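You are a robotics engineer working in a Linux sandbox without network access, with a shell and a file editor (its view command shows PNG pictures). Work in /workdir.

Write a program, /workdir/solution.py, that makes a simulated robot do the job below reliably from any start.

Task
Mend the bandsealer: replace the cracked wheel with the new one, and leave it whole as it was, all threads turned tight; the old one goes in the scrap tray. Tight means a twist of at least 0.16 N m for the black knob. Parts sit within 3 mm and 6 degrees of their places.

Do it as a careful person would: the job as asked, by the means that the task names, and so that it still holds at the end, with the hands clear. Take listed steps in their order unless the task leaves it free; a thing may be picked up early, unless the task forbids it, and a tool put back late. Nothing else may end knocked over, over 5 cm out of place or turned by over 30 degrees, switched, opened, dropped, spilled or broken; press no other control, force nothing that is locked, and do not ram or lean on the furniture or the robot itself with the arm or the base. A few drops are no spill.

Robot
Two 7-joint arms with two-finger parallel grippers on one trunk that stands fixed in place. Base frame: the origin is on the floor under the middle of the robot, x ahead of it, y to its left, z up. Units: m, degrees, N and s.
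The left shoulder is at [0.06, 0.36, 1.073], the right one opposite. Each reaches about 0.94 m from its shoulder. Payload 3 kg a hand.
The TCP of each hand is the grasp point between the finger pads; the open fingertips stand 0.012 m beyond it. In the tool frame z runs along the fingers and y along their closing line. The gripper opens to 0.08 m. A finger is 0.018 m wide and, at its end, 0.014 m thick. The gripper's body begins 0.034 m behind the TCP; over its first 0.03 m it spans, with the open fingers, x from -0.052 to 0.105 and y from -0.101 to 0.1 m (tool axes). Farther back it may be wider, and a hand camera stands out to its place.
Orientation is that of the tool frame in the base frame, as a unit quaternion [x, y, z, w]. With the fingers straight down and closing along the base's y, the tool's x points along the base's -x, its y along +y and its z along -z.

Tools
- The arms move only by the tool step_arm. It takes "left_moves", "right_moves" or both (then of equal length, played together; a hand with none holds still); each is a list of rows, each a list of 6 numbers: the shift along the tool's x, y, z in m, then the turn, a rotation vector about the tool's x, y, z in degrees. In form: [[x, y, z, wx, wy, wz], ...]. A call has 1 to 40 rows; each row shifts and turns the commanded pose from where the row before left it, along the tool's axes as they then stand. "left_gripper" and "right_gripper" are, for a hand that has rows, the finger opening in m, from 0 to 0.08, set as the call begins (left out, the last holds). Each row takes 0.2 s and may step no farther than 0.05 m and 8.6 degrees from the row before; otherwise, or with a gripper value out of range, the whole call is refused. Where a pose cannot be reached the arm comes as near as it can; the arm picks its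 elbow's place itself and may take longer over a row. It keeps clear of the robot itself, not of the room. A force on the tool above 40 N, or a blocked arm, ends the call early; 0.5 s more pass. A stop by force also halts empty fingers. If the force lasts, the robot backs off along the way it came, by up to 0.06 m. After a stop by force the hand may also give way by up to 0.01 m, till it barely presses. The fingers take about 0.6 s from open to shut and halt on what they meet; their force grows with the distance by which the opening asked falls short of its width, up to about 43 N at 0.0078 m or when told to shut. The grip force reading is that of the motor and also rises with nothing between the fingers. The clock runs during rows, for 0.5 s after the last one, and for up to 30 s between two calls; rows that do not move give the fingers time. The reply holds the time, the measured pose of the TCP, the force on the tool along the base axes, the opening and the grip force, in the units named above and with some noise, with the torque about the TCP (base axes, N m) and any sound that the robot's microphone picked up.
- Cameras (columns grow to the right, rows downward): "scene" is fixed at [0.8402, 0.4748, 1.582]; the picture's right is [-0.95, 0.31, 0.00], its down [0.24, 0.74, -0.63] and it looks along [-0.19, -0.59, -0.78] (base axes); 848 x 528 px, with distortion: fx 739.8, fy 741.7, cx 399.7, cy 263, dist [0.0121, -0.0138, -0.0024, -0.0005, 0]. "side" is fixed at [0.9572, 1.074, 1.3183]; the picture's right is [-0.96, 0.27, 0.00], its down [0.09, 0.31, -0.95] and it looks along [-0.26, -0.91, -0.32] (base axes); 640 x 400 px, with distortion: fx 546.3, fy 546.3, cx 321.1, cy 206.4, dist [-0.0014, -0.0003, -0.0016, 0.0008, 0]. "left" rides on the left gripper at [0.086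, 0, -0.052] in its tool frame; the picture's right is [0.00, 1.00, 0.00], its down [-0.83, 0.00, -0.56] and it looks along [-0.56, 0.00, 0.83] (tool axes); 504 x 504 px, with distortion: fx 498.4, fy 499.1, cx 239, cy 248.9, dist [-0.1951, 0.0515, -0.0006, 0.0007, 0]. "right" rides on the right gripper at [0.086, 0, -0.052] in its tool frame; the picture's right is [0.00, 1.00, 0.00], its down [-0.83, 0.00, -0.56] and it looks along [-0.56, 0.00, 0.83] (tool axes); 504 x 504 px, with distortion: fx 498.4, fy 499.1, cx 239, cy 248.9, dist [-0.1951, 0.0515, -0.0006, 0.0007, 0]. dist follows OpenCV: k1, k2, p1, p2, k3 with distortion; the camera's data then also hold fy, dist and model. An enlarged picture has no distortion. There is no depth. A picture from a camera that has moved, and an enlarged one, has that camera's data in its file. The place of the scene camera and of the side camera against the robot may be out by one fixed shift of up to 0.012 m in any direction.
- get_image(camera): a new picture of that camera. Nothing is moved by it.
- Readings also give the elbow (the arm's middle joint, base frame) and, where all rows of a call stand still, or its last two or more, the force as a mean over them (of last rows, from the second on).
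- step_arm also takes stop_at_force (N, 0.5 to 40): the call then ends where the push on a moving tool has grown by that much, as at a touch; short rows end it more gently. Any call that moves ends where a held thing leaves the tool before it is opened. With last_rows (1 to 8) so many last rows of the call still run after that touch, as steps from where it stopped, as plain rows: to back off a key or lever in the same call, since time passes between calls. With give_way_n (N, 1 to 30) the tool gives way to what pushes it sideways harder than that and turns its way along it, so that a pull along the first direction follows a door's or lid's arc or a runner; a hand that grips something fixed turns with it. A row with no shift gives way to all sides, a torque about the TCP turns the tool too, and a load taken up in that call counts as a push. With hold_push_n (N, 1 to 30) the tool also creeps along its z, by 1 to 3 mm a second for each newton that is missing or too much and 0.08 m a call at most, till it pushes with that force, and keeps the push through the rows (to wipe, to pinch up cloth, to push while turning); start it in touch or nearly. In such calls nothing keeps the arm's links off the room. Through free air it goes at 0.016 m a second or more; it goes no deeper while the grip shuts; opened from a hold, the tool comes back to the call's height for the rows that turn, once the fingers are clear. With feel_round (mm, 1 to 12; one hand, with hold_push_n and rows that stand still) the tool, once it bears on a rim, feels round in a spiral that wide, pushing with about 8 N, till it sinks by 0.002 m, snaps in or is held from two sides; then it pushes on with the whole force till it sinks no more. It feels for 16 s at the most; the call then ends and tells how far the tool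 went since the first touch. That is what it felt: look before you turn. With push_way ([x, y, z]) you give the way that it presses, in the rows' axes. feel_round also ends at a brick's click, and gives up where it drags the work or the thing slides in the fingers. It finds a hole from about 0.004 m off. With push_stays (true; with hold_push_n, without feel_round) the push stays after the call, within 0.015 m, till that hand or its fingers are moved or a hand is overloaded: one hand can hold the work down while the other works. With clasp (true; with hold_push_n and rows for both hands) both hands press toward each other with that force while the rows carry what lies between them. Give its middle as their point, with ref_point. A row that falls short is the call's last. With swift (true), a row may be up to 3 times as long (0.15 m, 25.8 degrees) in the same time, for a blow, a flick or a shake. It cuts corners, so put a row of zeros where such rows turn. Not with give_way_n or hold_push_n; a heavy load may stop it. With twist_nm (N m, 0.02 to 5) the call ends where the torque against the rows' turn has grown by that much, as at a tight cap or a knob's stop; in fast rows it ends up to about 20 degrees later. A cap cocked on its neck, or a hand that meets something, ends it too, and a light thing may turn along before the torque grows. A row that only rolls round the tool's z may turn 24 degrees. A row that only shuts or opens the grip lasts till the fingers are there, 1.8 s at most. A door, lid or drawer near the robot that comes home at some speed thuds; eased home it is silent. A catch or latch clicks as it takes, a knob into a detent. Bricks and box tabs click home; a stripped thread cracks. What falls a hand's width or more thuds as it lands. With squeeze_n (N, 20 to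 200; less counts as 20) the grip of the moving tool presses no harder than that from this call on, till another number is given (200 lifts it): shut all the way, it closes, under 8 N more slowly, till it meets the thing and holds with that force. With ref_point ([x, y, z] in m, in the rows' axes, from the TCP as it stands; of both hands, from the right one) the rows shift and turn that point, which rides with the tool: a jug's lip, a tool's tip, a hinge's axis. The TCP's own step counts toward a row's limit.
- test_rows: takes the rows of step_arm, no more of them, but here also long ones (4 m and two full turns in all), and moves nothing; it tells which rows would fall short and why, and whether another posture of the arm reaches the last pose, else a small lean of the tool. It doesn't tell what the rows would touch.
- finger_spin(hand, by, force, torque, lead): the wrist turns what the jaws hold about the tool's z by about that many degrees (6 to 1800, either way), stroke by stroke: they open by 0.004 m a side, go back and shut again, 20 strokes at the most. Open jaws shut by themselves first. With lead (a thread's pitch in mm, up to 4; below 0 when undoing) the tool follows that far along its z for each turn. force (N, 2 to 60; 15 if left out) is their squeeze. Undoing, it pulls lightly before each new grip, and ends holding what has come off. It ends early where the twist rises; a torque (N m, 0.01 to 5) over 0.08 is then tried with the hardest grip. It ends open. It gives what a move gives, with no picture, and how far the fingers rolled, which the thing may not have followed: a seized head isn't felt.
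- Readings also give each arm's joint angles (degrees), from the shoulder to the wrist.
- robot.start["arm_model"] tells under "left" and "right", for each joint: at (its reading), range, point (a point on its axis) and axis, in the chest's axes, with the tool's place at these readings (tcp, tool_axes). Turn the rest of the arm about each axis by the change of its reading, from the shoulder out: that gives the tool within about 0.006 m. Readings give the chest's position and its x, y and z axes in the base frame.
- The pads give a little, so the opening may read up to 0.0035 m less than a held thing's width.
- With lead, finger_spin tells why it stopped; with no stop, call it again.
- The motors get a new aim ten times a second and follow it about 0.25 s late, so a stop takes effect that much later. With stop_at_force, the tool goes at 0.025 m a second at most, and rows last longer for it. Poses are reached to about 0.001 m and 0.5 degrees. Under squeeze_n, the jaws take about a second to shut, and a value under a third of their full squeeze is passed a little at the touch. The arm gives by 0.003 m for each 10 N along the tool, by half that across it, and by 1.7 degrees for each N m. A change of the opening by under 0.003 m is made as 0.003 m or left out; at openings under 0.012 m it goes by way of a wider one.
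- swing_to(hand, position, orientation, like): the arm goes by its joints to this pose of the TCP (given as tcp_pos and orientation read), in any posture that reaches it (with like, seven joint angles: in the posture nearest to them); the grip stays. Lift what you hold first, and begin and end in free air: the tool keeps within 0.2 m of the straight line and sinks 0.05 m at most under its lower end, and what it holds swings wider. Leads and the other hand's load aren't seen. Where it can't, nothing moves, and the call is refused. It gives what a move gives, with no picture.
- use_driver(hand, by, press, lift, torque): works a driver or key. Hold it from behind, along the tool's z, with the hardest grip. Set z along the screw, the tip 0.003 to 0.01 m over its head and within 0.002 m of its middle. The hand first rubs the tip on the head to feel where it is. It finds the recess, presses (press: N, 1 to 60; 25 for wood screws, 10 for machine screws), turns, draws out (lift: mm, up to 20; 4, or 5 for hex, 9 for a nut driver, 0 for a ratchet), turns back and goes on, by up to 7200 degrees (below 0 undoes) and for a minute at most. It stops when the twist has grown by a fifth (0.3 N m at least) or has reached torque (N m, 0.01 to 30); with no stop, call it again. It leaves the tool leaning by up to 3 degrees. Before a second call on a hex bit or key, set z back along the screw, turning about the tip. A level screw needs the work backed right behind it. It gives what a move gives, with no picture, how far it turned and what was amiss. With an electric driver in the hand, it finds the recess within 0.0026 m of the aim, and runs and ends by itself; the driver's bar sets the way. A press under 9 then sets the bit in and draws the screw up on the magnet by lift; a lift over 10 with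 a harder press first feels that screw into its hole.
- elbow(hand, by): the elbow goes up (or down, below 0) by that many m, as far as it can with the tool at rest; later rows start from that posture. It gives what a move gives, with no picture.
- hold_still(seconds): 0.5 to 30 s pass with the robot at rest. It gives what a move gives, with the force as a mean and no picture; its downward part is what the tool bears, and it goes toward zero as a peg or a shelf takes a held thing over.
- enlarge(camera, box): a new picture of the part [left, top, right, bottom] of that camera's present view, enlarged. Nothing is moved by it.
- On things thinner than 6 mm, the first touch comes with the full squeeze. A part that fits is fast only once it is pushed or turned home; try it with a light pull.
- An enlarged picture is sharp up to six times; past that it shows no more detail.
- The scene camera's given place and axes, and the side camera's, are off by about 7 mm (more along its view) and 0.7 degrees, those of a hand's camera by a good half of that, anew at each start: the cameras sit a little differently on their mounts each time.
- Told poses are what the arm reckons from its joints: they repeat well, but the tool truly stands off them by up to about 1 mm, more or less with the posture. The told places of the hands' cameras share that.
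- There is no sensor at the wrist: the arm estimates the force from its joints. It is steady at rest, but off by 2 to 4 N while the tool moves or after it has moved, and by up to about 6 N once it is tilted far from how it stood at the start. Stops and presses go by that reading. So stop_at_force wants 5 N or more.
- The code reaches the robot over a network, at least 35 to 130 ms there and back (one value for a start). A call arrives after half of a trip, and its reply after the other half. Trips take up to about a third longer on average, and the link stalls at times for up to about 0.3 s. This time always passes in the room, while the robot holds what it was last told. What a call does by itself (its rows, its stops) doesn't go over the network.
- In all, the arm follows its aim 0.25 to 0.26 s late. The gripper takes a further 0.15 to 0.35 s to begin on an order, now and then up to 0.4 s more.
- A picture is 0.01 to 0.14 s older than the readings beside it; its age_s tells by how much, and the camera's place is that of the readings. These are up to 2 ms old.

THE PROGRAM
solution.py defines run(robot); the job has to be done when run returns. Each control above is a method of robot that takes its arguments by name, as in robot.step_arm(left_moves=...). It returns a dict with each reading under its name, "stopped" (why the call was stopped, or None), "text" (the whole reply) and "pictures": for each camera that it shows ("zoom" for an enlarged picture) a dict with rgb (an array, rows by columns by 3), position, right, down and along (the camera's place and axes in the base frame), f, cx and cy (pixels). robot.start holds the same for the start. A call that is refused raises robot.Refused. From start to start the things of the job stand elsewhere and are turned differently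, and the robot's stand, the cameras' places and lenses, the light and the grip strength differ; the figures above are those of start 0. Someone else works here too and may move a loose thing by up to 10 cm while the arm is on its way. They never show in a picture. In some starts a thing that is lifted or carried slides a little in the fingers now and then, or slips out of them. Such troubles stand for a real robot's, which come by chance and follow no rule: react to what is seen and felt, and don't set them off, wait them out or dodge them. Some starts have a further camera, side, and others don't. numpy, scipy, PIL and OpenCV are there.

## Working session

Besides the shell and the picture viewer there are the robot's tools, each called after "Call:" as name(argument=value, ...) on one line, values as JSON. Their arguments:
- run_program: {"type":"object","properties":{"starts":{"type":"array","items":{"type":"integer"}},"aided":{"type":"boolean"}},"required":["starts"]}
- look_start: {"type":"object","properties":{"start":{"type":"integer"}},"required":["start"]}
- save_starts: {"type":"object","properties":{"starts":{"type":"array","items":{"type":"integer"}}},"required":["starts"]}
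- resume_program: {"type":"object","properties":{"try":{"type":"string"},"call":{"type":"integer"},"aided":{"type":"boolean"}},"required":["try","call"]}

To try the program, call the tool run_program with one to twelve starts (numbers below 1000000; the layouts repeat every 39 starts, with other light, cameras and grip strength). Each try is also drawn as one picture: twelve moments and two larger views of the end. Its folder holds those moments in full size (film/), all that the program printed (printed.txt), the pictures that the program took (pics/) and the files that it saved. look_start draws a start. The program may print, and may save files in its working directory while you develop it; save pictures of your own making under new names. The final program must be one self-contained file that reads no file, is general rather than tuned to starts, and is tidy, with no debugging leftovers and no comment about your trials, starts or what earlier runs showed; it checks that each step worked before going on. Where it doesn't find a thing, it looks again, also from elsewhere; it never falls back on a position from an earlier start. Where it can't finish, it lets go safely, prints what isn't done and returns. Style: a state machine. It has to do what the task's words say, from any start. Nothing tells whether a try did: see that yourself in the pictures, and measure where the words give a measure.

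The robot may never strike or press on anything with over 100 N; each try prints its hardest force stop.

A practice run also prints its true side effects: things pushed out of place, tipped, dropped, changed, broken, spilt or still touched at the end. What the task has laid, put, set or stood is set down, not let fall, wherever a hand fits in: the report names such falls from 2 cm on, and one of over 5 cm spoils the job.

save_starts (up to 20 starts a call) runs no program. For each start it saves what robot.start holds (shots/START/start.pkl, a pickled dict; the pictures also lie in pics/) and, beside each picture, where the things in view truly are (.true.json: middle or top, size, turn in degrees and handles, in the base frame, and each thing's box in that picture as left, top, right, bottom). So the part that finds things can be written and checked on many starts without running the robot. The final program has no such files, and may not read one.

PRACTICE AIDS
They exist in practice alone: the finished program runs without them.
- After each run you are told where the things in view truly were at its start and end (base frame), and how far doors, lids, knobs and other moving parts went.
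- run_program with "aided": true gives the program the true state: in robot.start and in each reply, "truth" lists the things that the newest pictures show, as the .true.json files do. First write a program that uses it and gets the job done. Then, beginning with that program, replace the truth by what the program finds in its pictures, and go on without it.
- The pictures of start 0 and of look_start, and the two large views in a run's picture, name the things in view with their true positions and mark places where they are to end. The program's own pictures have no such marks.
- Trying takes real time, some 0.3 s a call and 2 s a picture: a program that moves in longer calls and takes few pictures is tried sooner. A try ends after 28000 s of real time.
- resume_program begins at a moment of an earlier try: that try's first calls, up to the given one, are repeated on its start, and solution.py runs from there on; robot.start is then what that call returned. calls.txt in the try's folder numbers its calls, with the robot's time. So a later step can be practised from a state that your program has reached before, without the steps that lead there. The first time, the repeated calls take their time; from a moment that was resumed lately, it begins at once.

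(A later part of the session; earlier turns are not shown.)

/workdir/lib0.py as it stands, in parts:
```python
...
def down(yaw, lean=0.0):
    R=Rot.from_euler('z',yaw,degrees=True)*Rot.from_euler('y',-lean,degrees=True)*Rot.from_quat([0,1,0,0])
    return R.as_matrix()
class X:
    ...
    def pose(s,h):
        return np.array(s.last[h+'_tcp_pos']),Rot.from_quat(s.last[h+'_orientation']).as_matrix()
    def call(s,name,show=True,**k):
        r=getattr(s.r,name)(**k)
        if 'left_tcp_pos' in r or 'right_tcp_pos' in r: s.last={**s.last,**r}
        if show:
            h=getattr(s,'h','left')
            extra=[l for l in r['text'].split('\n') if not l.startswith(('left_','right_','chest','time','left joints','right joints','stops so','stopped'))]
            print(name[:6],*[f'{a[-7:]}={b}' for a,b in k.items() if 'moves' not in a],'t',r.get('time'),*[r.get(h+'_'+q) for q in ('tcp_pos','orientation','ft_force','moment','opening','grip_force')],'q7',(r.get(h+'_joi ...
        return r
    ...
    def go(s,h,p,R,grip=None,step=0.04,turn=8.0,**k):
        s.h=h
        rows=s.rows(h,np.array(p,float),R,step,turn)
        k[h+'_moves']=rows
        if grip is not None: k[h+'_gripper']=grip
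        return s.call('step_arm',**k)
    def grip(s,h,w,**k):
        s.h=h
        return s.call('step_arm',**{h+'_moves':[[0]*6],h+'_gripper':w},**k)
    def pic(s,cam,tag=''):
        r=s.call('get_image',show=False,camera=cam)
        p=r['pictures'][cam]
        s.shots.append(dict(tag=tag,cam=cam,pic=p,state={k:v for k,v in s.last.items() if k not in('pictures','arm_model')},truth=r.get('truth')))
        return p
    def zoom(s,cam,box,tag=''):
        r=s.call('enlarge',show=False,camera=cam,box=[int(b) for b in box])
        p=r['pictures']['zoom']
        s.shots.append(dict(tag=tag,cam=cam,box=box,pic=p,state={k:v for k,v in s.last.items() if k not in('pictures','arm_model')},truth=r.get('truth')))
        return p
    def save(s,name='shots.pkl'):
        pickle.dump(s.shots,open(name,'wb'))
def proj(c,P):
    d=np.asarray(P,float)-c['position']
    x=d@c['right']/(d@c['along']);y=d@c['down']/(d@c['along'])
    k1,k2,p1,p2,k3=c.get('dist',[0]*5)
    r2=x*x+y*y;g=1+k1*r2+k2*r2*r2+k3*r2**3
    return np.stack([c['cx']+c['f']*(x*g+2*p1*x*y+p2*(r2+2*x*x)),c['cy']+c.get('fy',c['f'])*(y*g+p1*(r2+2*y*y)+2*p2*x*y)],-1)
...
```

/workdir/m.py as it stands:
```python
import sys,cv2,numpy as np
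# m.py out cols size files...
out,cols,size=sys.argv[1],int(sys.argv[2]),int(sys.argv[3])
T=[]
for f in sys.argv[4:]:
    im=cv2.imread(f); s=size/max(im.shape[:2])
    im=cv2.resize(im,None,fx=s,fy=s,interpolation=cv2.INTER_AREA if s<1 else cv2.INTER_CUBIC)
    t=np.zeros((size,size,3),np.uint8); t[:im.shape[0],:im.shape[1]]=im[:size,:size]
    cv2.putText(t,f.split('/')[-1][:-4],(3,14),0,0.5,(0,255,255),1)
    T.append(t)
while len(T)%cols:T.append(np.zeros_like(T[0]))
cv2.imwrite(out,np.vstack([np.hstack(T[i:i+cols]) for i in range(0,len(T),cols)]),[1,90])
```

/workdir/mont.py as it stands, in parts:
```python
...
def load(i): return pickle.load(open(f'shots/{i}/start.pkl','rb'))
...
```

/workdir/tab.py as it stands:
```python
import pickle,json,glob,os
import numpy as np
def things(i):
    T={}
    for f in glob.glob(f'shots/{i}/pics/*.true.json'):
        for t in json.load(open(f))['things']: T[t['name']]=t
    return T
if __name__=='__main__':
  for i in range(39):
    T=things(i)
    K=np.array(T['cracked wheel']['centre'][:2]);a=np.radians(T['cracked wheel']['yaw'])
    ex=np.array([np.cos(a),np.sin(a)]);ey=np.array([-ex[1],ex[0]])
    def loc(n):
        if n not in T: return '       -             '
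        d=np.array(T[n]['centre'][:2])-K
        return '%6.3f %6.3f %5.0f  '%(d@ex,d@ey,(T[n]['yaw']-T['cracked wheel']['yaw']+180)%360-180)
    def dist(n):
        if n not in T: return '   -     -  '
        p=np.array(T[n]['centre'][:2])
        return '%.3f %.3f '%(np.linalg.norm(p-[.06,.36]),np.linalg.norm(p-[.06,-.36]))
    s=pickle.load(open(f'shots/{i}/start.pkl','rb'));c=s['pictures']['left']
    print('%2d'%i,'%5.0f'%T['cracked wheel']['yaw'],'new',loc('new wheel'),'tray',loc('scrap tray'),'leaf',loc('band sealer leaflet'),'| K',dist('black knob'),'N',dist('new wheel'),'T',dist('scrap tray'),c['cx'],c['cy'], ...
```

```bash
cd /workdir; cat lib0.py > solution.py; cat >> solution.py <<'E'
def look(P,yaw,lean,d):
    R=down(yaw,lean)
    cam=np.array(P)-d*(R@np.array([-0.563,0,0.826]))
    return cam-R@np.array([0.086,0,-0.052]),R
def run(robot):
    x=X(robot); x.h='left'
    K=np.array([0.588,0.134,0.0]); ez=np.array([0,0,1.])
    ex=np.array([np.cos(np.radians(-135)),np.sin(np.radians(-135)),0]); ey=np.array([-ex[1],ex[0],0])
    x.go('right',[0.36,-0.46,1.15],down(0))
    A=K-0.26*ex+0.0*ey+ez*0.85
    x.go('left',A+ez*0.1,down(-45))
    x.go('left',A,down(-45))
    print('target',A)
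    for i in range(2): x.call('step_arm',left_moves=[[0]*6]*2)
    for i in range(3): x.go('left',A,down(-45))
    for d in (1,1,1,-1,-1,-1): x.call('step_arm',left_moves=[[0.0005*d,0,0,0,0,0]])
    for d in (1,1,-1,-1): x.call('step_arm',left_moves=[[0,0,0,0.4*d,0,0]])
    for d in (1,-1,1,-1): x.call('step_arm',left_moves=[[0.01*d,0,0,0,0,0]])
    for w in (0.08,0.06,0.03):
        x.grip('left',w)
        c=x.pic('left','finger')
        p,R=x.pose('left')
        for sgn in (-1,1):
            u=proj(c,p+R@[0,sgn*(w/2+0.005),0.003]); u=np.clip(u,70,434)
            x.zoom('left',[u[0]-70,u[1]-70,u[0]+70,u[1]+70],'finger')
    x.grip('left',0.08)
    x.go('left',A+ez*0.1,down(-45))
    C=K+ez*0.84+0.02*ey
    for yaw,lean,d in [(-45,0,0.17),(-45,0,0.25),(0,0,0.18),(45,0,0.2),(90,0,0.18),(45,-25,0.25),(-45,-25,0.22),(-45,15,0.25),(-90,0,0.2),(-135,0,0.18),(-180,0,0.2),(-135,-25,0.25)]:
        p,R=look(C,yaw,lean,d)
        x.go('left',p,R); x.pic('left','cal')
    x.go('left',K+ez*1.1,down(-45))
    for q in [(0.05,0.05),(-0.15,0.05),(-0.35,0.0),(-0.33,0.15)]:
        p,R=look(K+q[0]*ex+q[1]*ey+ez*0.74,-30,-10,0.5)
        x.go('left',p,R); x.pic('left','env')
    x.save()
E
```

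```text
(no output)
```

Call:
run_program(starts=[26])

```text
start 26: the program ran to its end; ended at 62 s after 69 calls; force stops 0; side effects: none; picture: runs/007_start26/film.png
truly, at the start (base frame, m): new wheel middle [0.923, 0.259, 0.752], turned -105.0 degrees; black knob middle [0.588, 0.134, 0.846], turned -135.0 degrees; cracked wheel middle [0.588, 0.134, 0.824], turned -135.0 degrees; band scrap top [0.548, -0.071, 0.744], turned -155.0 degrees; band sealer leaflet middle [0.804, -0.118, 0.873], turned -141.0 degrees; scrap tray middle [0.548, -0.071, 0.755], turned -155.0 degrees
truly, at the end (base frame, m): new wheel middle [0.923, 0.259, 0.752], turned -105.0 degrees; black knob middle [0.588, 0.134, 0.846], turned -135.0 degrees; cracked wheel middle [0.588, 0.134, 0.824], turned -135.0 degrees; band scrap top [0.548, -0.071, 0.744], turned -155.0 degrees
5, -0.004, -0.001] [-0.2, -0.4, 0.9] [0.27, 0.15, 0.24] 0.0798 0.0 q7 -39.0  
step_a t 28.8 [0.7719, 0.3187, 0.9495] [0.384, 0.924, 0.002, 0.001] [-0.8, 1.2, 0.3] [-0.09, -0.05, 0.11] 0.0798 0.1 q7 -39.5  
step_a t 30.7 [0.5954, 0.1267, 0.9295] [0.383, 0.924, -0.001, 0.002] [-0.6, 0.7, 0.5] [0.05, 0.09, 0.08] 0.0798 0.0 q7 -18.2  
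step_a t 31.8 [0.5636, 0.1577, 0.994] [0.383, 0.924, 0.001, 0.001] [-0.2, 0.1, 1.3] [0.02, -0.13, 0.08] 0.0798 0.0 q7 -22.2  
step_a t 33.6 [0.5864, 0.1211, 0.9368] [-0.002, 1.0, -0.001, -0.001] [-1.0, -0.8, 2.1] [0.21, -0.1, 0.18] 0.0798 0.0 q7 26.8  
step_a t 35.5 [0.5836, 0.1008, 0.9529] [-0.383, 0.924, 0.002, 0.001] [-1.2, -1.4, -0.4] [0.21, 0.15, -0.04] 0.0798 0.0 q7 72.7  
step_a t 37.3 [0.6022, 0.1041, 0.9364] [-0.706, 0.708, -0.001, -0.002] [-0.9, 0.0, 1.6] [0.13, -0.09, 0.16] 0.0798 0.1 q7 114.5  
step_a t 39.5 [0.6129, 0.131, 1.0033] [-0.372, 0.902, -0.082, -0.202] [0.7, 0.4, 0.5] [0.25, 0.0, 0.3] 0.0798 0.0 q7 52.9  
step_a t 42.6 [0.6165, 0.1048, 0.973] [0.373, 0.902, 0.084, -0.202] [0.9, 0.1, 0.2] [0.07, 0.09, 0.34] 0.0798 0.0 q7 -11.4  
step_a t 44.5 [0.5367, 0.1864, 0.9749] [0.381, 0.915, -0.048, 0.124] [-0.9, -1.0, 0.3] [0.2, -0.01, 0.21] 0.0798 0.1 q7 -38.8  
step_a t 46.3 [0.6028, 0.1465, 0.9532] [0.706, 0.708, -0.004, -0.002] [-0.5, 0.0, 0.8] [0.08, 0.09, 0.13] 0.0798 0.1 q7 -64.6  
step_a t 48.2 [0.6128, 0.1306, 0.9368] [0.925, 0.381, 0.003, -0.001] [-1.3, -0.4, 0.8] [0.23, -0.18, 0.12] 0.0798 0.1 q7 -105.7  
step_a t 50.0 [0.628, 0.1195, 0.9533] [1.0, 0.002, 0.0, 0.001] [-1.1, -0.9, 0.1] [0.08, 0.05, 0.15] 0.0798 0.0 q7 -148.1  
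step_a t 52.1 [0.5916, 0.1093, 1.0031] [0.901, 0.376, 0.201, -0.08] [-0.1, 0.3, 0.4] [0.28, -0.19, -0.02] 0.0798 0.1 q7 -80.3  
step_a t 55.1 [0.5886, 0.1332, 1.1004] [0.383, 0.924, -0.001, -0.002] [-1.2, -2.2, 1.8] [0.24, -0.04, 0.02] 0.0798 0.0 q7 -21.1  
step_a t 56.3 [0.4751, 0.1291, 1.1287] [0.256, 0.963, 0.025, -0.083] [0.7, 0.7, -0.3] [0.22, -0.12, 0.18] 0.0798 0.0 q7 -2.7  
step_a t 57.9 [0.6179, 0.2685, 1.1298] [0.262, 0.961, 0.021, -0.088] [-0.2, -0.8, 0.7] [0.09, 0.1, 0.16] 0.0798 0.1 q7 -18.6  
step_a t 59.8 [0.7223, 0.446, 1.1301] [0.255, 0.963, 0.023, -0.083] [-1.2, 0.8, 0.7] [-0.14, -0.25, 0.14] 0.0798 0.1 q7 -34.3  
step_a t 61.5 [0.7825, 0.3664, 1.1288] [0.259, 0.962, 0.024, -0.08] [0.4, 1.8, 0.5] [-0.07, 0.04, 0.27] 0.0798 0.0 q7 -30.2  ['left hand out of reach, approached as far as the arm can: row 3 (row 3: the arm is stretched; short by 0.015 m and 0.0 degrees)']
```

```bash
cd /workdir; cut -c1-90 runs/007_start26/printed.txt | head -24;  cd runs/007_start26/pics; python3 /workdir/m.py /workdir/v/a.jpg 4 480 $(ls *zoom.png | sed -n '1p;2p;5p;6p') $(ls *left.png | tail -4)
```

```text
step_a t 3.6 [0.3604, -0.4601, 1.1495] [0.0, 1.0, -0.001, 0.001] [1.5, -1.0, -0.5] [0.02, 
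step_a t 5.7 [0.7714, 0.318, 0.9503] [0.385, 0.923, 0.0, -0.002] [-1.4, 0.1, 2.5] [0.17, -
step_a t 7.1 [0.7723, 0.3174, 0.8498] [0.379, 0.925, -0.001, 0.002] [-0.1, -0.4, 0.9] [0.3
target [0.77184776 0.31784776 0.85      ]
step_a t 8.0 [0.772, 0.3176, 0.8499] [0.38, 0.925, -0.001, 0.002] [-0.8, -0.9, 1.3] [0.17,
step_a t 9.0 [0.772, 0.3176, 0.8499] [0.38, 0.925, -0.001, 0.002] [-0.9, -0.8, 1.3] [0.17,
step_a t 9.8 [0.7721, 0.3177, 0.8499] [0.384, 0.923, 0.002, -0.001] [0.0, -0.7, 0.4] [0.26
step_a t 10.6 [0.7721, 0.3179, 0.8501] [0.384, 0.924, 0.002, 0.0] [-0.2, -0.8, 1.4] [0.36,
step_a t 11.3 [0.7721, 0.318, 0.8501] [0.383, 0.924, -0.002, 0.003] [-0.7, -0.4, 1.4] [0.2
step_a t 12.1 [0.7721, 0.3181, 0.8501] [0.383, 0.924, -0.002, 0.003] [-0.8, -0.5, 1.3] [0.
step_a t 12.8 [0.7711, 0.3189, 0.8501] [0.383, 0.924, -0.002, 0.003] [-0.9, -0.9, 1.7] [0.
step_a t 13.6 [0.771, 0.3188, 0.85] [0.383, 0.924, -0.002, 0.003] [-0.9, -0.8, 1.7] [0.33,
step_a t 14.4 [0.7711, 0.3189, 0.85] [0.383, 0.924, -0.002, 0.003] [-1.1, -0.9, 1.5] [0.34
step_a t 15.1 [0.7711, 0.3189, 0.85] [0.383, 0.924, -0.002, 0.003] [-0.9, -0.8, 1.5] [0.34
step_a t 15.9 [0.7722, 0.3177, 0.8502] [0.383, 0.924, -0.002, 0.003] [-0.4, -1.0, 1.1] [0.
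step_a t 16.7 [0.7719, 0.3177, 0.8501] [0.379, 0.926, -0.005, -0.001] [-0.7, 0.7, 0.8] [-0
step_a t 17.6 [0.7719, 0.3177, 0.8503] [0.38, 0.925, -0.011, -0.002] [-0.1, -0.3, 0.2] [0.
step_a t 18.4 [0.7719, 0.3177, 0.8502] [0.379, 0.926, -0.004, -0.001] [-0.1, -0.8, 1.5] [0
step_a t 19.1 [0.7719, 0.3176, 0.8502] [0.38, 0.925, -0.005, -0.001] [-0.2, -0.7, 1.6] [0.
step_a t 19.9 [0.7652, 0.3255, 0.8499] [0.38, 0.925, -0.005, 0.0] [-1.3, -1.0, 0.6] [0.38,
step_a t 20.6 [0.7719, 0.3184, 0.8503] [0.379, 0.925, -0.004, -0.001] [-0.1, 0.2, 1.4] [0.
step_a t 21.4 [0.7649, 0.3248, 0.85] [0.379, 0.925, -0.005, 0.0] [-1.0, -1.2, 0.6] [0.33, 
step_a t 22.2 [0.7713, 0.3179, 0.8501] [0.379, 0.925, -0.004, -0.001] [-0.2, -0.4, 0.7] [0
step_a gripper=0.08 t 22.9 [0.7713, 0.3178, 0.8501] [0.379, 0.925, -0.004, -0.001] [-0.2, 
```

View /workdir/v/a.jpg

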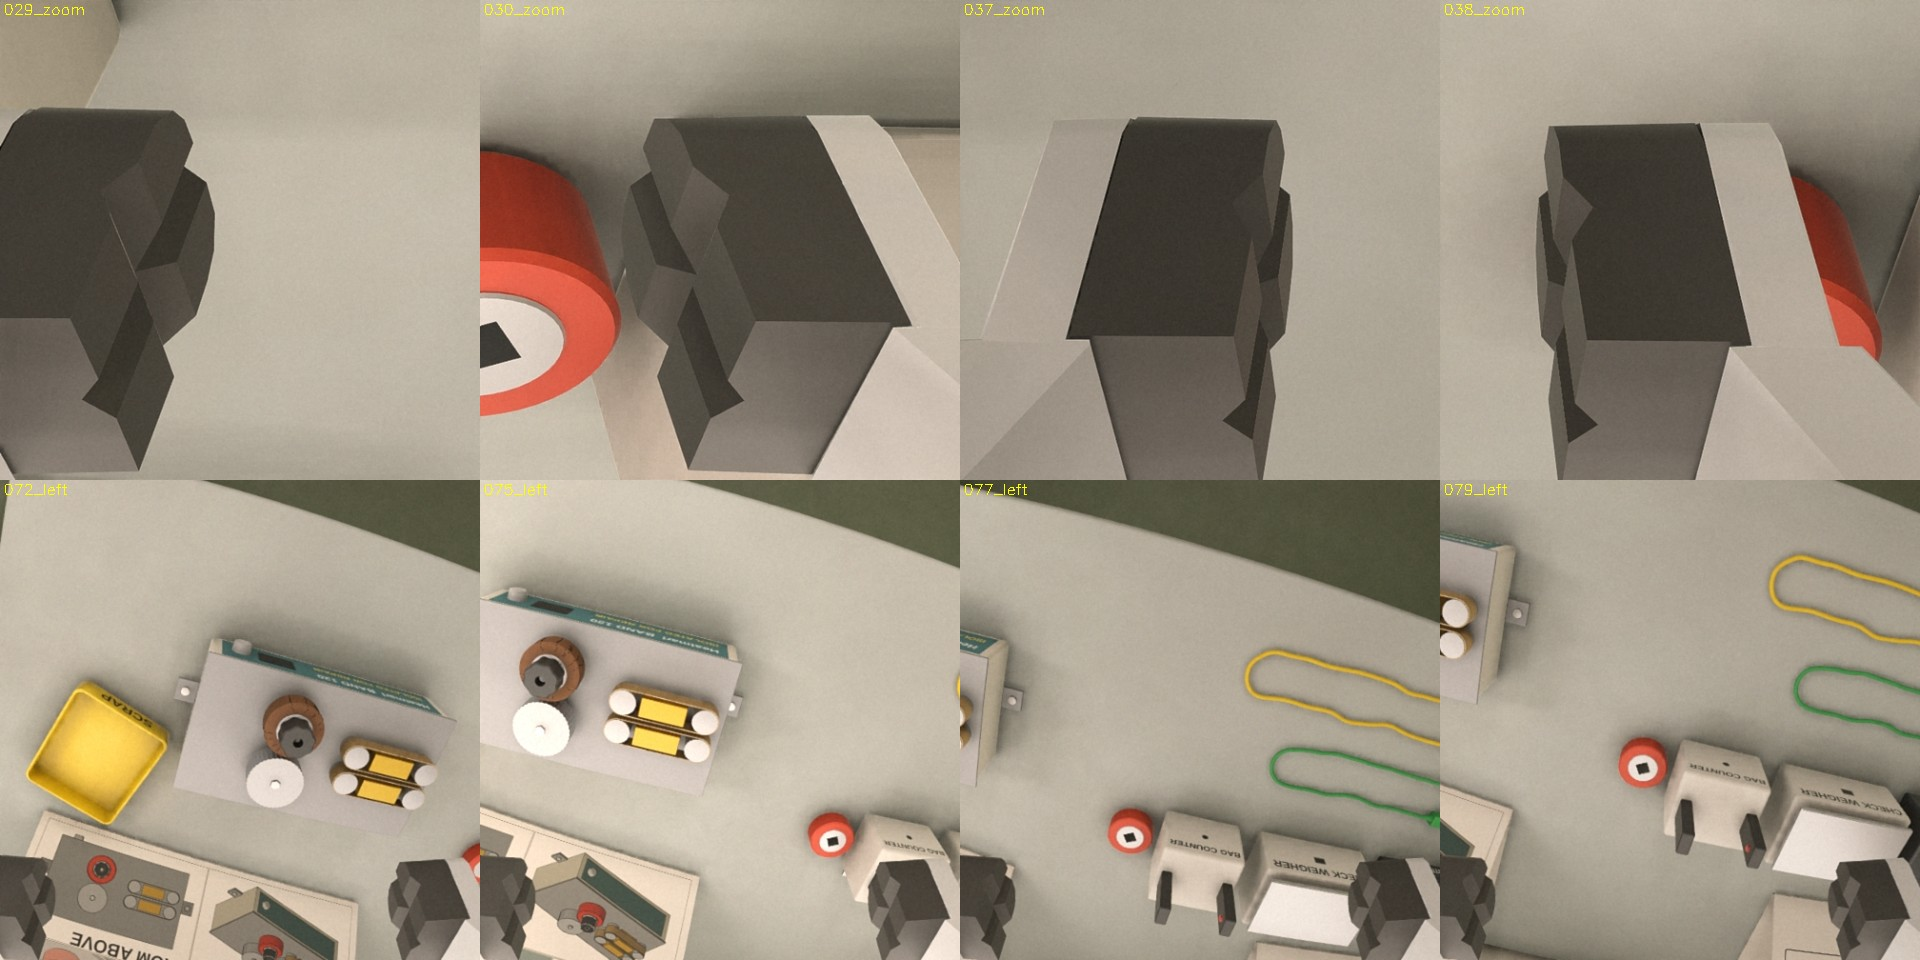

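```bash
cd /workdir; cat > geo.py <<'E'
import numpy as np, cv2, pickle
from scipy.spatial.transform import Rotation as Rot
from scipy.optimize import least_squares
from scipy.ndimage import map_coordinates
from lib0 import proj
def toolpose(sh,h='left'):
    s=sh['state']; return np.array(s[h+'_tcp_pos']),Rot.from_quat(s[h+'_orientation']).as_matrix()
def fixed(sh,d):
    """camera corrected by d (shift in camera axes, rotvec in camera axes)"""
    c=dict(sh['pic']); A=np.stack([c['right'],c['down'],c['along']],1)
    u,_,vt=np.linalg.svd(A);A=u@vt
    c['position']=c['position']+A@d[:3]
    A=A@Rot.from_rotvec(d[3:6]).as_matrix()
    c['right'],c['down'],c['along']=A.T
    return c
def ortho(c,O,ex,ey,xr,yr,z,res):
    xs=np.arange(xr[0],xr[1],res);ys=np.arange(yr[1],yr[0],-res)
    X,Y=np.meshgrid(xs,ys)
    P=O+X[...,None]*ex+Y[...,None]*ey+[0,0,z]
    uv=proj(c,P).astype(np.float32)
    return cv2.remap(c['rgb'],uv[...,0],uv[...,1],cv2.INTER_CUBIC)
def edges(c,img,P,Q,rng):
    u=proj(c,P);n=proj(c,Q)-u
    # normal from tangent is better, approximate by given offset
    n/=np.linalg.norm(n,axis=1)[:,None]
    t=np.arange(-rng,rng+.01,.25)
    S=u[:,None]+t[None,:,None]*n[:,None]
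    pr=map_coordinates(img,[S[...,1],S[...,0]],order=1,mode='nearest')
    g=cv2.GaussianBlur(np.gradient(pr,axis=1),(0,0),sigmaX=2.5,sigmaY=0.01)
    k=np.clip(g.argmax(1),1,len(t)-2);i=np.arange(len(u))
    a,b,cc=g[i,k-1],g[i,k],g[i,k+1]
    off=t[k]+.25*np.clip(.5*(a-cc)/(a-2*b+cc-1e-9),-1,1)
    ok=(u>3).all(1)&(u<500).all(1)
    return u+off[:,None]*n,n,b*ok
E
cat > cal1.py <<'E'
from geo import *
S=[s for s in pickle.load(open('runs/007_start26/shots.pkl','rb')) if s['tag']=='cal']
K=np.array([0.588,0.134,0.0]);ex=np.array([-.70711,-.70711,0]);ey=np.array([.70711,-.70711,0])
out=[]
for i,z in ((5,0.836),(6,0.806)):
    o=ortho(S[i]['pic'],K,ex,ey,(-.19,.11),(-.06,.12),z,0.0003)
    for v in np.arange(-.18,.11,.02):
        x=int((v+.19)/.0003);cv2.line(o,(x,0),(x,12),(255,0,0),1);cv2.putText(o,'%d'%round(v*1000),(x-10,25),0,.4,(255,0,0))
    for v in np.arange(-.04,.12,.02):
        y=int((.12-v)/.0003);cv2.line(o,(0,y),(12,y),(255,0,0),1);cv2.putText(o,'%d'%round(v*1000),(14,y+4),0,.4,(255,0,0))
    out.append(o)
cv2.imwrite('v/a.jpg',np.vstack(out)[:,:,::-1])
E
python3 cal1.py
```

```text
(no output)
```

View /workdir/v/a.jpg

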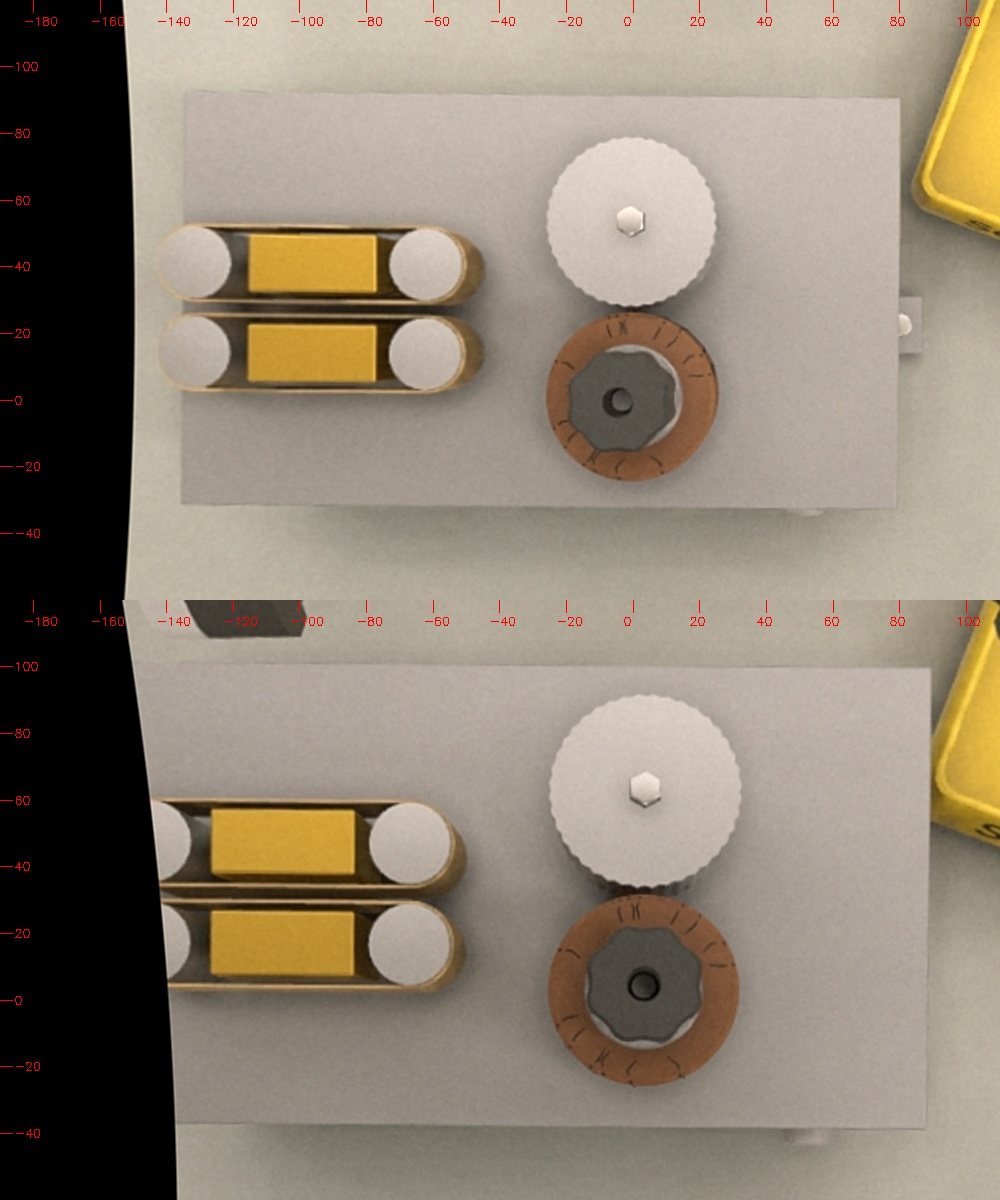

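```bash
cd /workdir; cat > cal2.py <<'E'
from geo import *
S=[s for s in pickle.load(open('runs/007_start26/shots.pkl','rb')) if s['tag']=='cal']
K=np.array([0.588,0.134,0.0]);ex=np.array([-.70711,-.70711,0]);ey=np.array([.70711,-.70711,0]);ez=np.array([0,0,1.])
C0=np.array([[0,0,.856,.0042],[0,.054,.836,.0255],[-.062,.0135,.836,.011],[-.062,.0415,.836,.011]])
pol=[1,-1,-1,-1]
a=np.linspace(0,2*np.pi,48,endpoint=False);ring=np.cos(a)[:,None]*ex+np.sin(a)[:,None]*ey
def pts(c,dr=0): return K+c[0]*ex+c[1]*ey+c[2]*ez+(c[3]+dr)*ring
x=np.r_[np.zeros(6),C0.ravel()]
G=[cv2.cvtColor(s['pic']['rgb'],cv2.COLOR_RGB2GRAY).astype(np.float32) for s in S]
B=[s['pic']['rgb'][...,2].astype(np.float32) for s in S]
for rng in (12,8,5,3,3):
    obs=[]
    for i,s in enumerate(S):
        c=fixed(s,x[:6])
        for j,cc in enumerate(x[6:].reshape(-1,4)):
            u,n,g=edges(c,pol[j]*(G[i] if j==0 else B[i]),pts(cc),pts(cc,1e-4),rng)
            ok=g>1.5
            obs.append((i,j,u[ok],n[ok],ok))
    def res(x,split=False):
        cs=[fixed(s,x[:6]) for s in S];C=x[6:].reshape(-1,4)
        r=[((proj(cs[i],pts(C[j])[ok])-u)*n).sum(1) for i,j,u,n,ok in obs]
        return r if split else np.concatenate(r)
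    o=least_squares(res,x,loss='cauchy',f_scale=rng/4,x_scale=1e-3);x=o.x
    print(rng,np.median(abs(o.fun)),np.round(x[:3]*1000,2),np.round(np.degrees(x[3:6]),2))
print(np.round(x[6:].reshape(-1,4)*1000,2))
# per view shift
for i,s in enumerate(S):
    def r2(d):
        c=fixed(s,x[:6]);C=x[6:].reshape(-1,4)
        return np.concatenate([((proj(c,pts(C[j])[ok]+d)-u)*n).sum(1) for ii,j,u,n,ok in obs if ii==i])
    o=least_squares(r2,np.zeros(3),loss='cauchy',f_scale=.7,x_scale=1e-3)
    p,R=toolpose(s);c=s['pic']
    print(i,np.round(o.x*1000,2),round(np.median(abs(o.fun)),2),np.round(R.T@(c['position']-p)*1000,1),np.round(R.T@c['along'],4))
np.save('d26.npy',x[:6])
E
python3 cal2.py
```

```text
12 0.7945643837608167 [ 1.67 -0.66 -2.92] [0.35 0.01 0.46]
8 0.2983844540301399 [ 1.62 -0.26 -2.29] [ 0.43  0.04 -0.09]
5 0.25993214160659817 [ 1.59 -0.44 -2.37] [ 0.4   0.06 -0.06]
3 0.2530924221272557 [ 1.55 -0.42 -2.38] [ 0.4   0.06 -0.07]
3 0.2525755395005145 [ 1.55 -0.42 -2.38] [ 0.4   0.06 -0.06]
[[  0.91  -1.03 855.64   4.22]
 [  1.31  52.26 834.37  25.61]
 [-63.69  11.94 828.48  11.17]
 [-63.52  39.68 828.39  11.14]]
0 [ 0.08 -0.01 -0.1 ] 0.12 [ 87.5  -0.5 -51.5] [-0.5621 -0.0026  0.8271]
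1 [-0.14  0.09  0.21] 0.16 [ 87.4  -0.3 -51.5] [-0.5618 -0.0018  0.8274]
2 [ 0.21 -0.11 -0.08] 0.15 [ 87.2  -0.2 -51.6] [-0.5624 -0.0021  0.8269]
3 [ 0.1   0.12 -0.45] 0.16 [ 87.1   1.  -51.4] [-0.5608 -0.      0.828 ]
4 [ 0.13  0.31 -0.01] 0.2 [ 86.1   0.9 -51.7] [-5.627e-01 -5.000e-04  8.267e-01]
5 [0.01 0.07 0.12] 0.2 [ 86.3   0.7 -51.2] [-5.614e-01  4.000e-04  8.276e-01]
6 [-0.15  0.12  0.07] 0.17 [ 86.9  -0.3 -51.2] [-0.5612 -0.0012  0.8278]
7 [-0.32  0.12  0.25] 0.17 [ 87.2  -0.7 -52. ] [-0.5605 -0.0029  0.8281]
8 [-0.04  0.21 -0.  ] 0.13 [ 86.7  -1.4 -51.3] [-5.614e-01 -5.000e-04  8.275e-01]
9 [ 0.04 -0.05 -0.1 ] 0.16 [ 86.   -1.  -51.5] [-0.5631 -0.001   0.8264]
10 [-0.02 -0.09  0.13] 0.18 [ 85.6  -0.1 -51.1] [-0.5644 -0.0009  0.8256]
11 [-0.03 -0.12  0.44] 0.2 [ 85.7  -0.7 -51.8] [-0.563  -0.0021  0.8264]
```

```bash
cd /workdir; cat > cal3.py <<'E'
from geo import *
np.set_printoptions(suppress=True,linewidth=150)
S=[s for s in pickle.load(open('runs/007_start26/shots.pkl','rb')) if 'box' not in s]
for s in S[::2]:
    p,R=toolpose(s);c=s['pic']
    A=np.stack([c['right'],c['down'],c['along']],1)
    M=np.array([[0,-.8264,-.563],[1,0,0],[0,-.563,.8264]])
    print(s['tag'],np.round((c['position']-p-R@[.086,0,-.052])*1000,1),np.round(np.degrees(Rot.from_matrix(A@M.T@R.T).as_rotvec()),2))
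for i in range(8):
    s=pickle.load(open(f'shots/{i}/start.pkl','rb'))
    for h in('left','right'):
        p=np.array(s[h+'_tcp_pos']);R=Rot.from_quat(s[h+'_orientation']).as_matrix();c=s['pictures'][h]
        A=np.stack([c['right'],c['down'],c['along']],1)
        print(i,h,np.round((c['position']-p-R@[.086,0,-.052])*1000,1),np.round(np.degrees(Rot.from_matrix(A@M.T@R.T).as_rotvec()),2))
E
python3 cal3.py
```

```text
finger [-1.2  0.9 -0.8] [-0.04  0.11 -0.05]
finger [-1.2  0.9 -0.8] [-0.05  0.11 -0.05]
cal [-1.2  0.8 -0.5] [ 0.03  0.11 -0.1 ]
cal [-1.5 -0.  -0.6] [-0.03  0.19 -0.17]
cal [-0.9  0.1 -0.6] [-0.05  0.11 -0.07]
cal [-1.3  0.4 -0.3] [ 0.05  0.21 -0.12]
cal [-0.7  0.7 -0.5] [ 0.04  0.05 -0.02]
cal [-0.6  0.4 -0.4] [ 0.08  0.08 -0.09]
env [-1.2  0.1 -0.4] [ 0.14  0.03 -0.11]
env [-1.4  0.7 -0.4] [ 0.06  0.2  -0.08]
0 left [-0.7  0.7 -0.4] [ 0.07 -0.01 -0.05]
0 right [-1.2 -0.2  0.3] [ 0.06  0.01 -0.06]
1 left [ 1.1 -0.7 -3.6] [-0.08 -0.05  0.03]
1 right [-0.1 -0.5  0.2] [-0.07 -0.05  0.02]
2 left [-0.3 -0.8 -0.3] [ 0.17  0.05 -0.11]
2 right [ 0.2  0.2 -0. ] [ 0.17 -0.03 -0.11]
3 left [-0.  -0.5 -0.7] [ 0.05  0.   -0.06]
3 right [0.1 0.5 0.3] [0.1  0.09 0.05]
4 left [-0.7 -0.4 -0.4] [ 0.05 -0.02  0.03]
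4 right [-0.1 -0.2  0.3] [ 0.03 -0.09  0.07]
5 left [-0.  -0.4 -0.5] [ 0.01  0.11 -0.04]
5 right [-0.1  0.5  0.2] [0.   0.09 0.07]
6 left [ 0.9  0.  -0.9] [-0.09 -0.03  0.03]
6 right [-0.7  0.7  0.4] [-0.08 -0.05 -0.01]
7 left [-0.6  0.6 -0.4] [ 0.01 -0.03  0.07]
7 right [-0.8 -0.7  0.2] [-0.01 -0.02  0.08]
```

```bash
cd /workdir; sed -e "s/^K=np.array/M=np.array([[0,-.8264,-.563],[1,0,0],[0,-.563,.8264]])\nfor s in S:\n    p,R=toolpose(s);c=s['pic'];c['position']=p+R@[.086,0,-.052];c['right'],c['down'],c['along']=(R@M).T\nK=np.array/" -e 's/d26.npy/d26t.npy/' cal2.py > cal2t.py; python3 cal2t.py | cut -c1-60
```

```text
12 0.6007888543913019 [ 0.73 -0.48 -5.09] [ 0.5   0.2  -0.23
8 0.33580506358373885 [ 0.88 -0.47 -4.65] [ 0.5   0.18 -0.51
5 0.31908081555876944 [ 0.93 -0.5  -4.65] [ 0.5   0.17 -0.46
3 0.3104944669881755 [ 0.97 -0.55 -4.45] [ 0.49  0.16 -0.46]
3 0.3095554269050014 [ 0.97 -0.54 -4.44] [ 0.49  0.16 -0.46]
[[ 3.8000e-01 -1.9000e-01  8.5657e+02  4.2500e+00]
 [ 3.5000e-01  5.3530e+01  8.3519e+02  2.5810e+01]
 [-6.4800e+01  1.2370e+01  8.2921e+02  1.1260e+01]
 [-6.4850e+01  4.0330e+01  8.2919e+02  1.1230e+01]]
0 [-0.01  0.03  0.02] 0.15 [ 86.  -0. -52.] [-0.563   0.    
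1 [-0.02 -0.19 -0.18] 0.15 [ 86.  -0. -52.] [-0.563   0.    
2 [-0.16  0.35 -0.57] 0.2 [ 86.  -0. -52.] [-0.563  -0.     
3 [ 0.28 -0.    0.18] 0.17 [ 86.  -0. -52.] [-0.563   0.    
4 [ 0.02  0.02 -0.13] 0.16 [ 86.   0. -52.] [-0.563   0.    
5 [-0.08  0.04 -0.06] 0.2 [ 86.  -0. -52.] [-0.563   0.     
6 [-0.32 -0.17  0.05] 0.17 [ 86.  -0. -52.] [-0.563   0.    
7 [ 0.2   0.19 -0.05] 0.15 [ 86.   0. -52.] [-0.563  -0.    
8 [ 0.08 -0.    0.25] 0.15 [ 86.   0. -52.] [-0.563   0.    
9 [ 0.02 -0.04 -0.03] 0.17 [ 86.  -0. -52.] [-0.563  -0.    
10 [0.11 0.14 0.28] 0.18 [ 86.   0. -52.] [-0.563   0.      
11 [ 0.02 -0.15  0.17] 0.2 [ 86.  -0. -52.] [-0.563   0.    
```

```bash
cd /workdir; cat > cal4.py <<'E'
from geo import *
np.set_printoptions(suppress=True,linewidth=150,precision=2)
M=np.array([[0,-.8264,-.563],[1,0,0],[0,-.563,.8264]])
S=[s for s in pickle.load(open('runs/007_start26/shots.pkl','rb')) if s['tag']=='finger' and 'box' in s]
for s in S:
    c=s['pic'];c['position']=np.array([.086,0,-.052]);c['right'],c['down'],c['along']=M.T
print([s['state']['left_opening'] for s in S],[(s['pic']['f'],s['pic']['cx'],s['pic']['cy']) for s in S])
d0=np.load('d26t.npy')
# picks (montage px at 480): inner top near, outer top near, inner top far, groove vertex on top, near tip outer
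picks={0:dict(a=(71,318),c=(139,469),v=(82,400)),
       1:dict(a=(275,321),b=(433,326),c=(208,468),v=(264,400),t=(326,115)),
       4:dict(a=(273,336),b=(106,339),v=(263,420),t=(171,119)),
       5:dict(a=(147,341),b=(311,346),v=(158,425),t=(259,124))}
def pts(x,s,w):
    hx,z0,t,g,tx,tz=x[:6]
    return dict(a=[hx,s*w/2,z0],b=[hx,s*(w/2+t),z0],c=[-hx,s*w/2,z0],v=[0,s*(w/2+g),z0],t=[tx,s*(w/2+t),tz])
def res(x,pw):
    r=[]
    for i,P in picks.items():
        c=fixed(S[i],x[6:]);Q=pts(x,1 if i%2 else -1,S[i]['state']['left_opening'])
        for k,u in P.items(): r+=list(proj(c,Q[k])-((np.array(u)+.5)*1.05-.5))
    r+=list((x[6:9]-d0[:3])/pw)+list((x[9:]-d0[3:])/np.radians(.15))+[(x[4]-x[0])/.0005]
    return np.array(r)
for pw in (.0003,.001):
    o=least_squares(res,np.r_[.009,-.009,.009,.002,.009,.010,d0],x_scale=1e-3,args=(pw,))
    print(o.x[:9]*1000,np.degrees(o.x[9:]));print(o.fun)
E
python3 cal4.py
```

```text
[0.0802, 0.0802, 0.06, 0.06, 0.03, 0.03] [(1509.8, 807.7, -355.1), (1482.8, -380.6, -348.9), (1509.8, 807.7, -355.1), (1507.2, -325.1, -354.5), (1568.6, 589.9, -366.0), (1570.5, -95.8, -366.4)]
[ 8.61 -6.28  9.55  1.55  8.09  9.48  1.06 -0.6  -4.48] [ 0.41  0.07 -0.43]
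[-0.68  1.93  0.04  0.7  -0.15 -1.51 -0.05  2.25 -0.56 -1.86  1.02  1.27  0.4   0.22 -0.35  1.42  1.41  2.23  1.47 -2.13  0.01 -0.29 -1.5  -0.97
 -1.65  1.26  1.45 -2.77 -0.52 -1.02 -0.53 -0.49  0.3  -0.2  -0.14 -0.53 -0.59  0.19 -1.04]
[ 8.61 -6.3   9.56  1.55  8.09  9.47  1.08 -0.61 -4.49] [ 0.4   0.06 -0.42]
[-0.67  1.94  0.13  0.69 -0.12 -1.51 -0.05  2.25 -0.54 -1.86  1.01  1.28  0.42  0.23 -0.33  1.41  1.37  2.23  1.44 -2.13 -0.02 -0.29 -1.49 -0.96
 -1.7   1.27  1.41 -2.77 -0.53 -1.02 -0.55 -0.5   0.11 -0.07 -0.05 -0.59 -0.65  0.22 -1.05]
```

```bash
cd /workdir; cat > col.py <<'E'
from geo import *
from tab import things
np.set_printoptions(suppress=True,linewidth=150,precision=2)
def balance(rgb):
    f=rgb.astype(np.float32)
    s=f[::4,::4].reshape(-1,3);mx=s.max(1);mn=s.min(1)
    ok=(mx-mn<0.3*mx)&(mx>np.percentile(mx,40))&(mx<250)
    w=np.median(s[ok],0)
    return f/w,w
out={}
for i in range(40):
    T=things(i);s=pickle.load(open(f'shots/{i}/start.pkl','rb'))
    K=np.array(T['cracked wheel']['centre'])*[1,1,0];a=np.radians(T['cracked wheel']['yaw'])
    ex=np.array([np.cos(a),np.sin(a),0]);ey=np.array([-ex[1],ex[0],0])
    for cam,c in s['pictures'].items():
        if cam=='side':continue
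        names=[t['name'] for t in json.load(open(f'shots/{i}/pics/000_{cam}.true.json'))['things']] if (json:=__import__('json')) else 0
        f,w=balance(c['rgb']);hsv=cv2.cvtColor(f,cv2.COLOR_RGB2HSV);hsv[...,0]=(hsv[...,0]+180)%360-180
        out.setdefault('white',[]).append(w)
        for n,lo,hi in(('new wheel',-30,20),('cracked wheel',0,38),('scrap tray',30,70)):
            if n not in names:continue
            u=proj(c,T[n]['centre']);r=int(c['f']*.03/np.linalg.norm(c['position']-T[n]['centre']))
            x,y=map(int,u)
            if x<r or y<r or x>f.shape[1]-r or y>f.shape[0]-r-(100 if cam!='scene' else 0):continue
            p=hsv[y-r:y+r,x-r:x+r].reshape(-1,3);p=p[(p[:,1]>.35)&(p[:,0]>lo)&(p[:,0]<hi)]
            if len(p)>50: out.setdefault(n,[]).append(np.percentile(p,[10,50,90],0).T.ravel())
        if 'cracked wheel' in names:
          for n,P in(('heater',K-.097*ex+.013*ey+[0,0,.826]),('grey',K+.054*ey+.012*ex+[0,0,.836]),('deck',K+.055*ex+.03*ey+[0,0,.806])):
            x,y=map(int,proj(c,P))
            if 0<x<f.shape[1] and 0<y<f.shape[0]-120:out.setdefault(n,[]).append(np.median(hsv[y-1:y+2,x-1:x+2].reshape(-1,3),0))
for n,v in out.items():
    print(n,len(v));print(np.percentile(v,[0,10,50,90,100],0))
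E
python3 col.py
```

```text
white 120
[[121.  111.   98. ]
 [152.6 150.9 141.9]
 [169.5 170.  164. ]
 [190.  189.  185.2]
 [212.  218.  223. ]]
new wheel 69
[[4.14 5.83 6.47 0.39 0.54 0.59 0.5  0.71 1.03]
 [4.68 6.21 7.31 0.45 0.6  0.67 0.55 0.93 1.14]
 [5.85 7.04 8.06 0.48 0.63 0.71 0.73 1.08 1.23]
 [6.65 7.67 8.86 0.52 0.67 0.74 0.82 1.16 1.28]
 [7.05 8.07 9.28 0.55 0.69 0.76 1.11 1.22 1.33]]
cracked wheel 55
[[19.   21.72 23.06  0.37  0.42  0.45  0.28  0.42  0.55]
 [19.98 22.3  23.86  0.39  0.44  0.48  0.33  0.47  0.6 ]
 [20.91 22.96 25.09  0.4   0.45  0.51  0.4   0.56  0.67]
 [22.16 24.15 26.3   0.42  0.47  0.54  0.52  0.62  0.74]
 [23.22 24.7  26.92  0.43  0.49  0.57  0.58  0.66  0.76]]
scrap tray 57
[[45.05 46.03 47.28  0.45  0.51  0.63  0.66  0.89  1.13]
 [45.98 47.09 47.82  0.56  0.6   0.66  0.85  1.19  1.25]
 [46.87 48.12 48.96  0.65  0.68  0.72  1.18  1.29  1.33]
 [48.08 49.46 50.31  0.7   0.73  0.86  1.29  1.35  1.39]
 [49.86 52.32 54.83  0.75  0.76  0.91  1.36  1.4   1.42]]
grey 62
[[-144.11    0.01    0.54]
 [-130.28    0.02    0.88]
 [-116.26    0.04    1.11]
 [ -84.4     0.06    1.31]
 [  46.44    0.2     1.39]]
deck 66
[[-151.98    0.02    0.23]
 [-131.83    0.03    0.56]
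 [-114.05    0.05    0.94]
 [ -16.13    0.06    1.06]
 [  50.99    0.55    1.33]]
heater 62
[[-129.28    0.03    0.28]
 [  34.77    0.17    0.56]
 [  42.73    0.62    1.2 ]
 [  44.9     0.72    1.37]
 [  47.56    0.91    1.5 ]]
```

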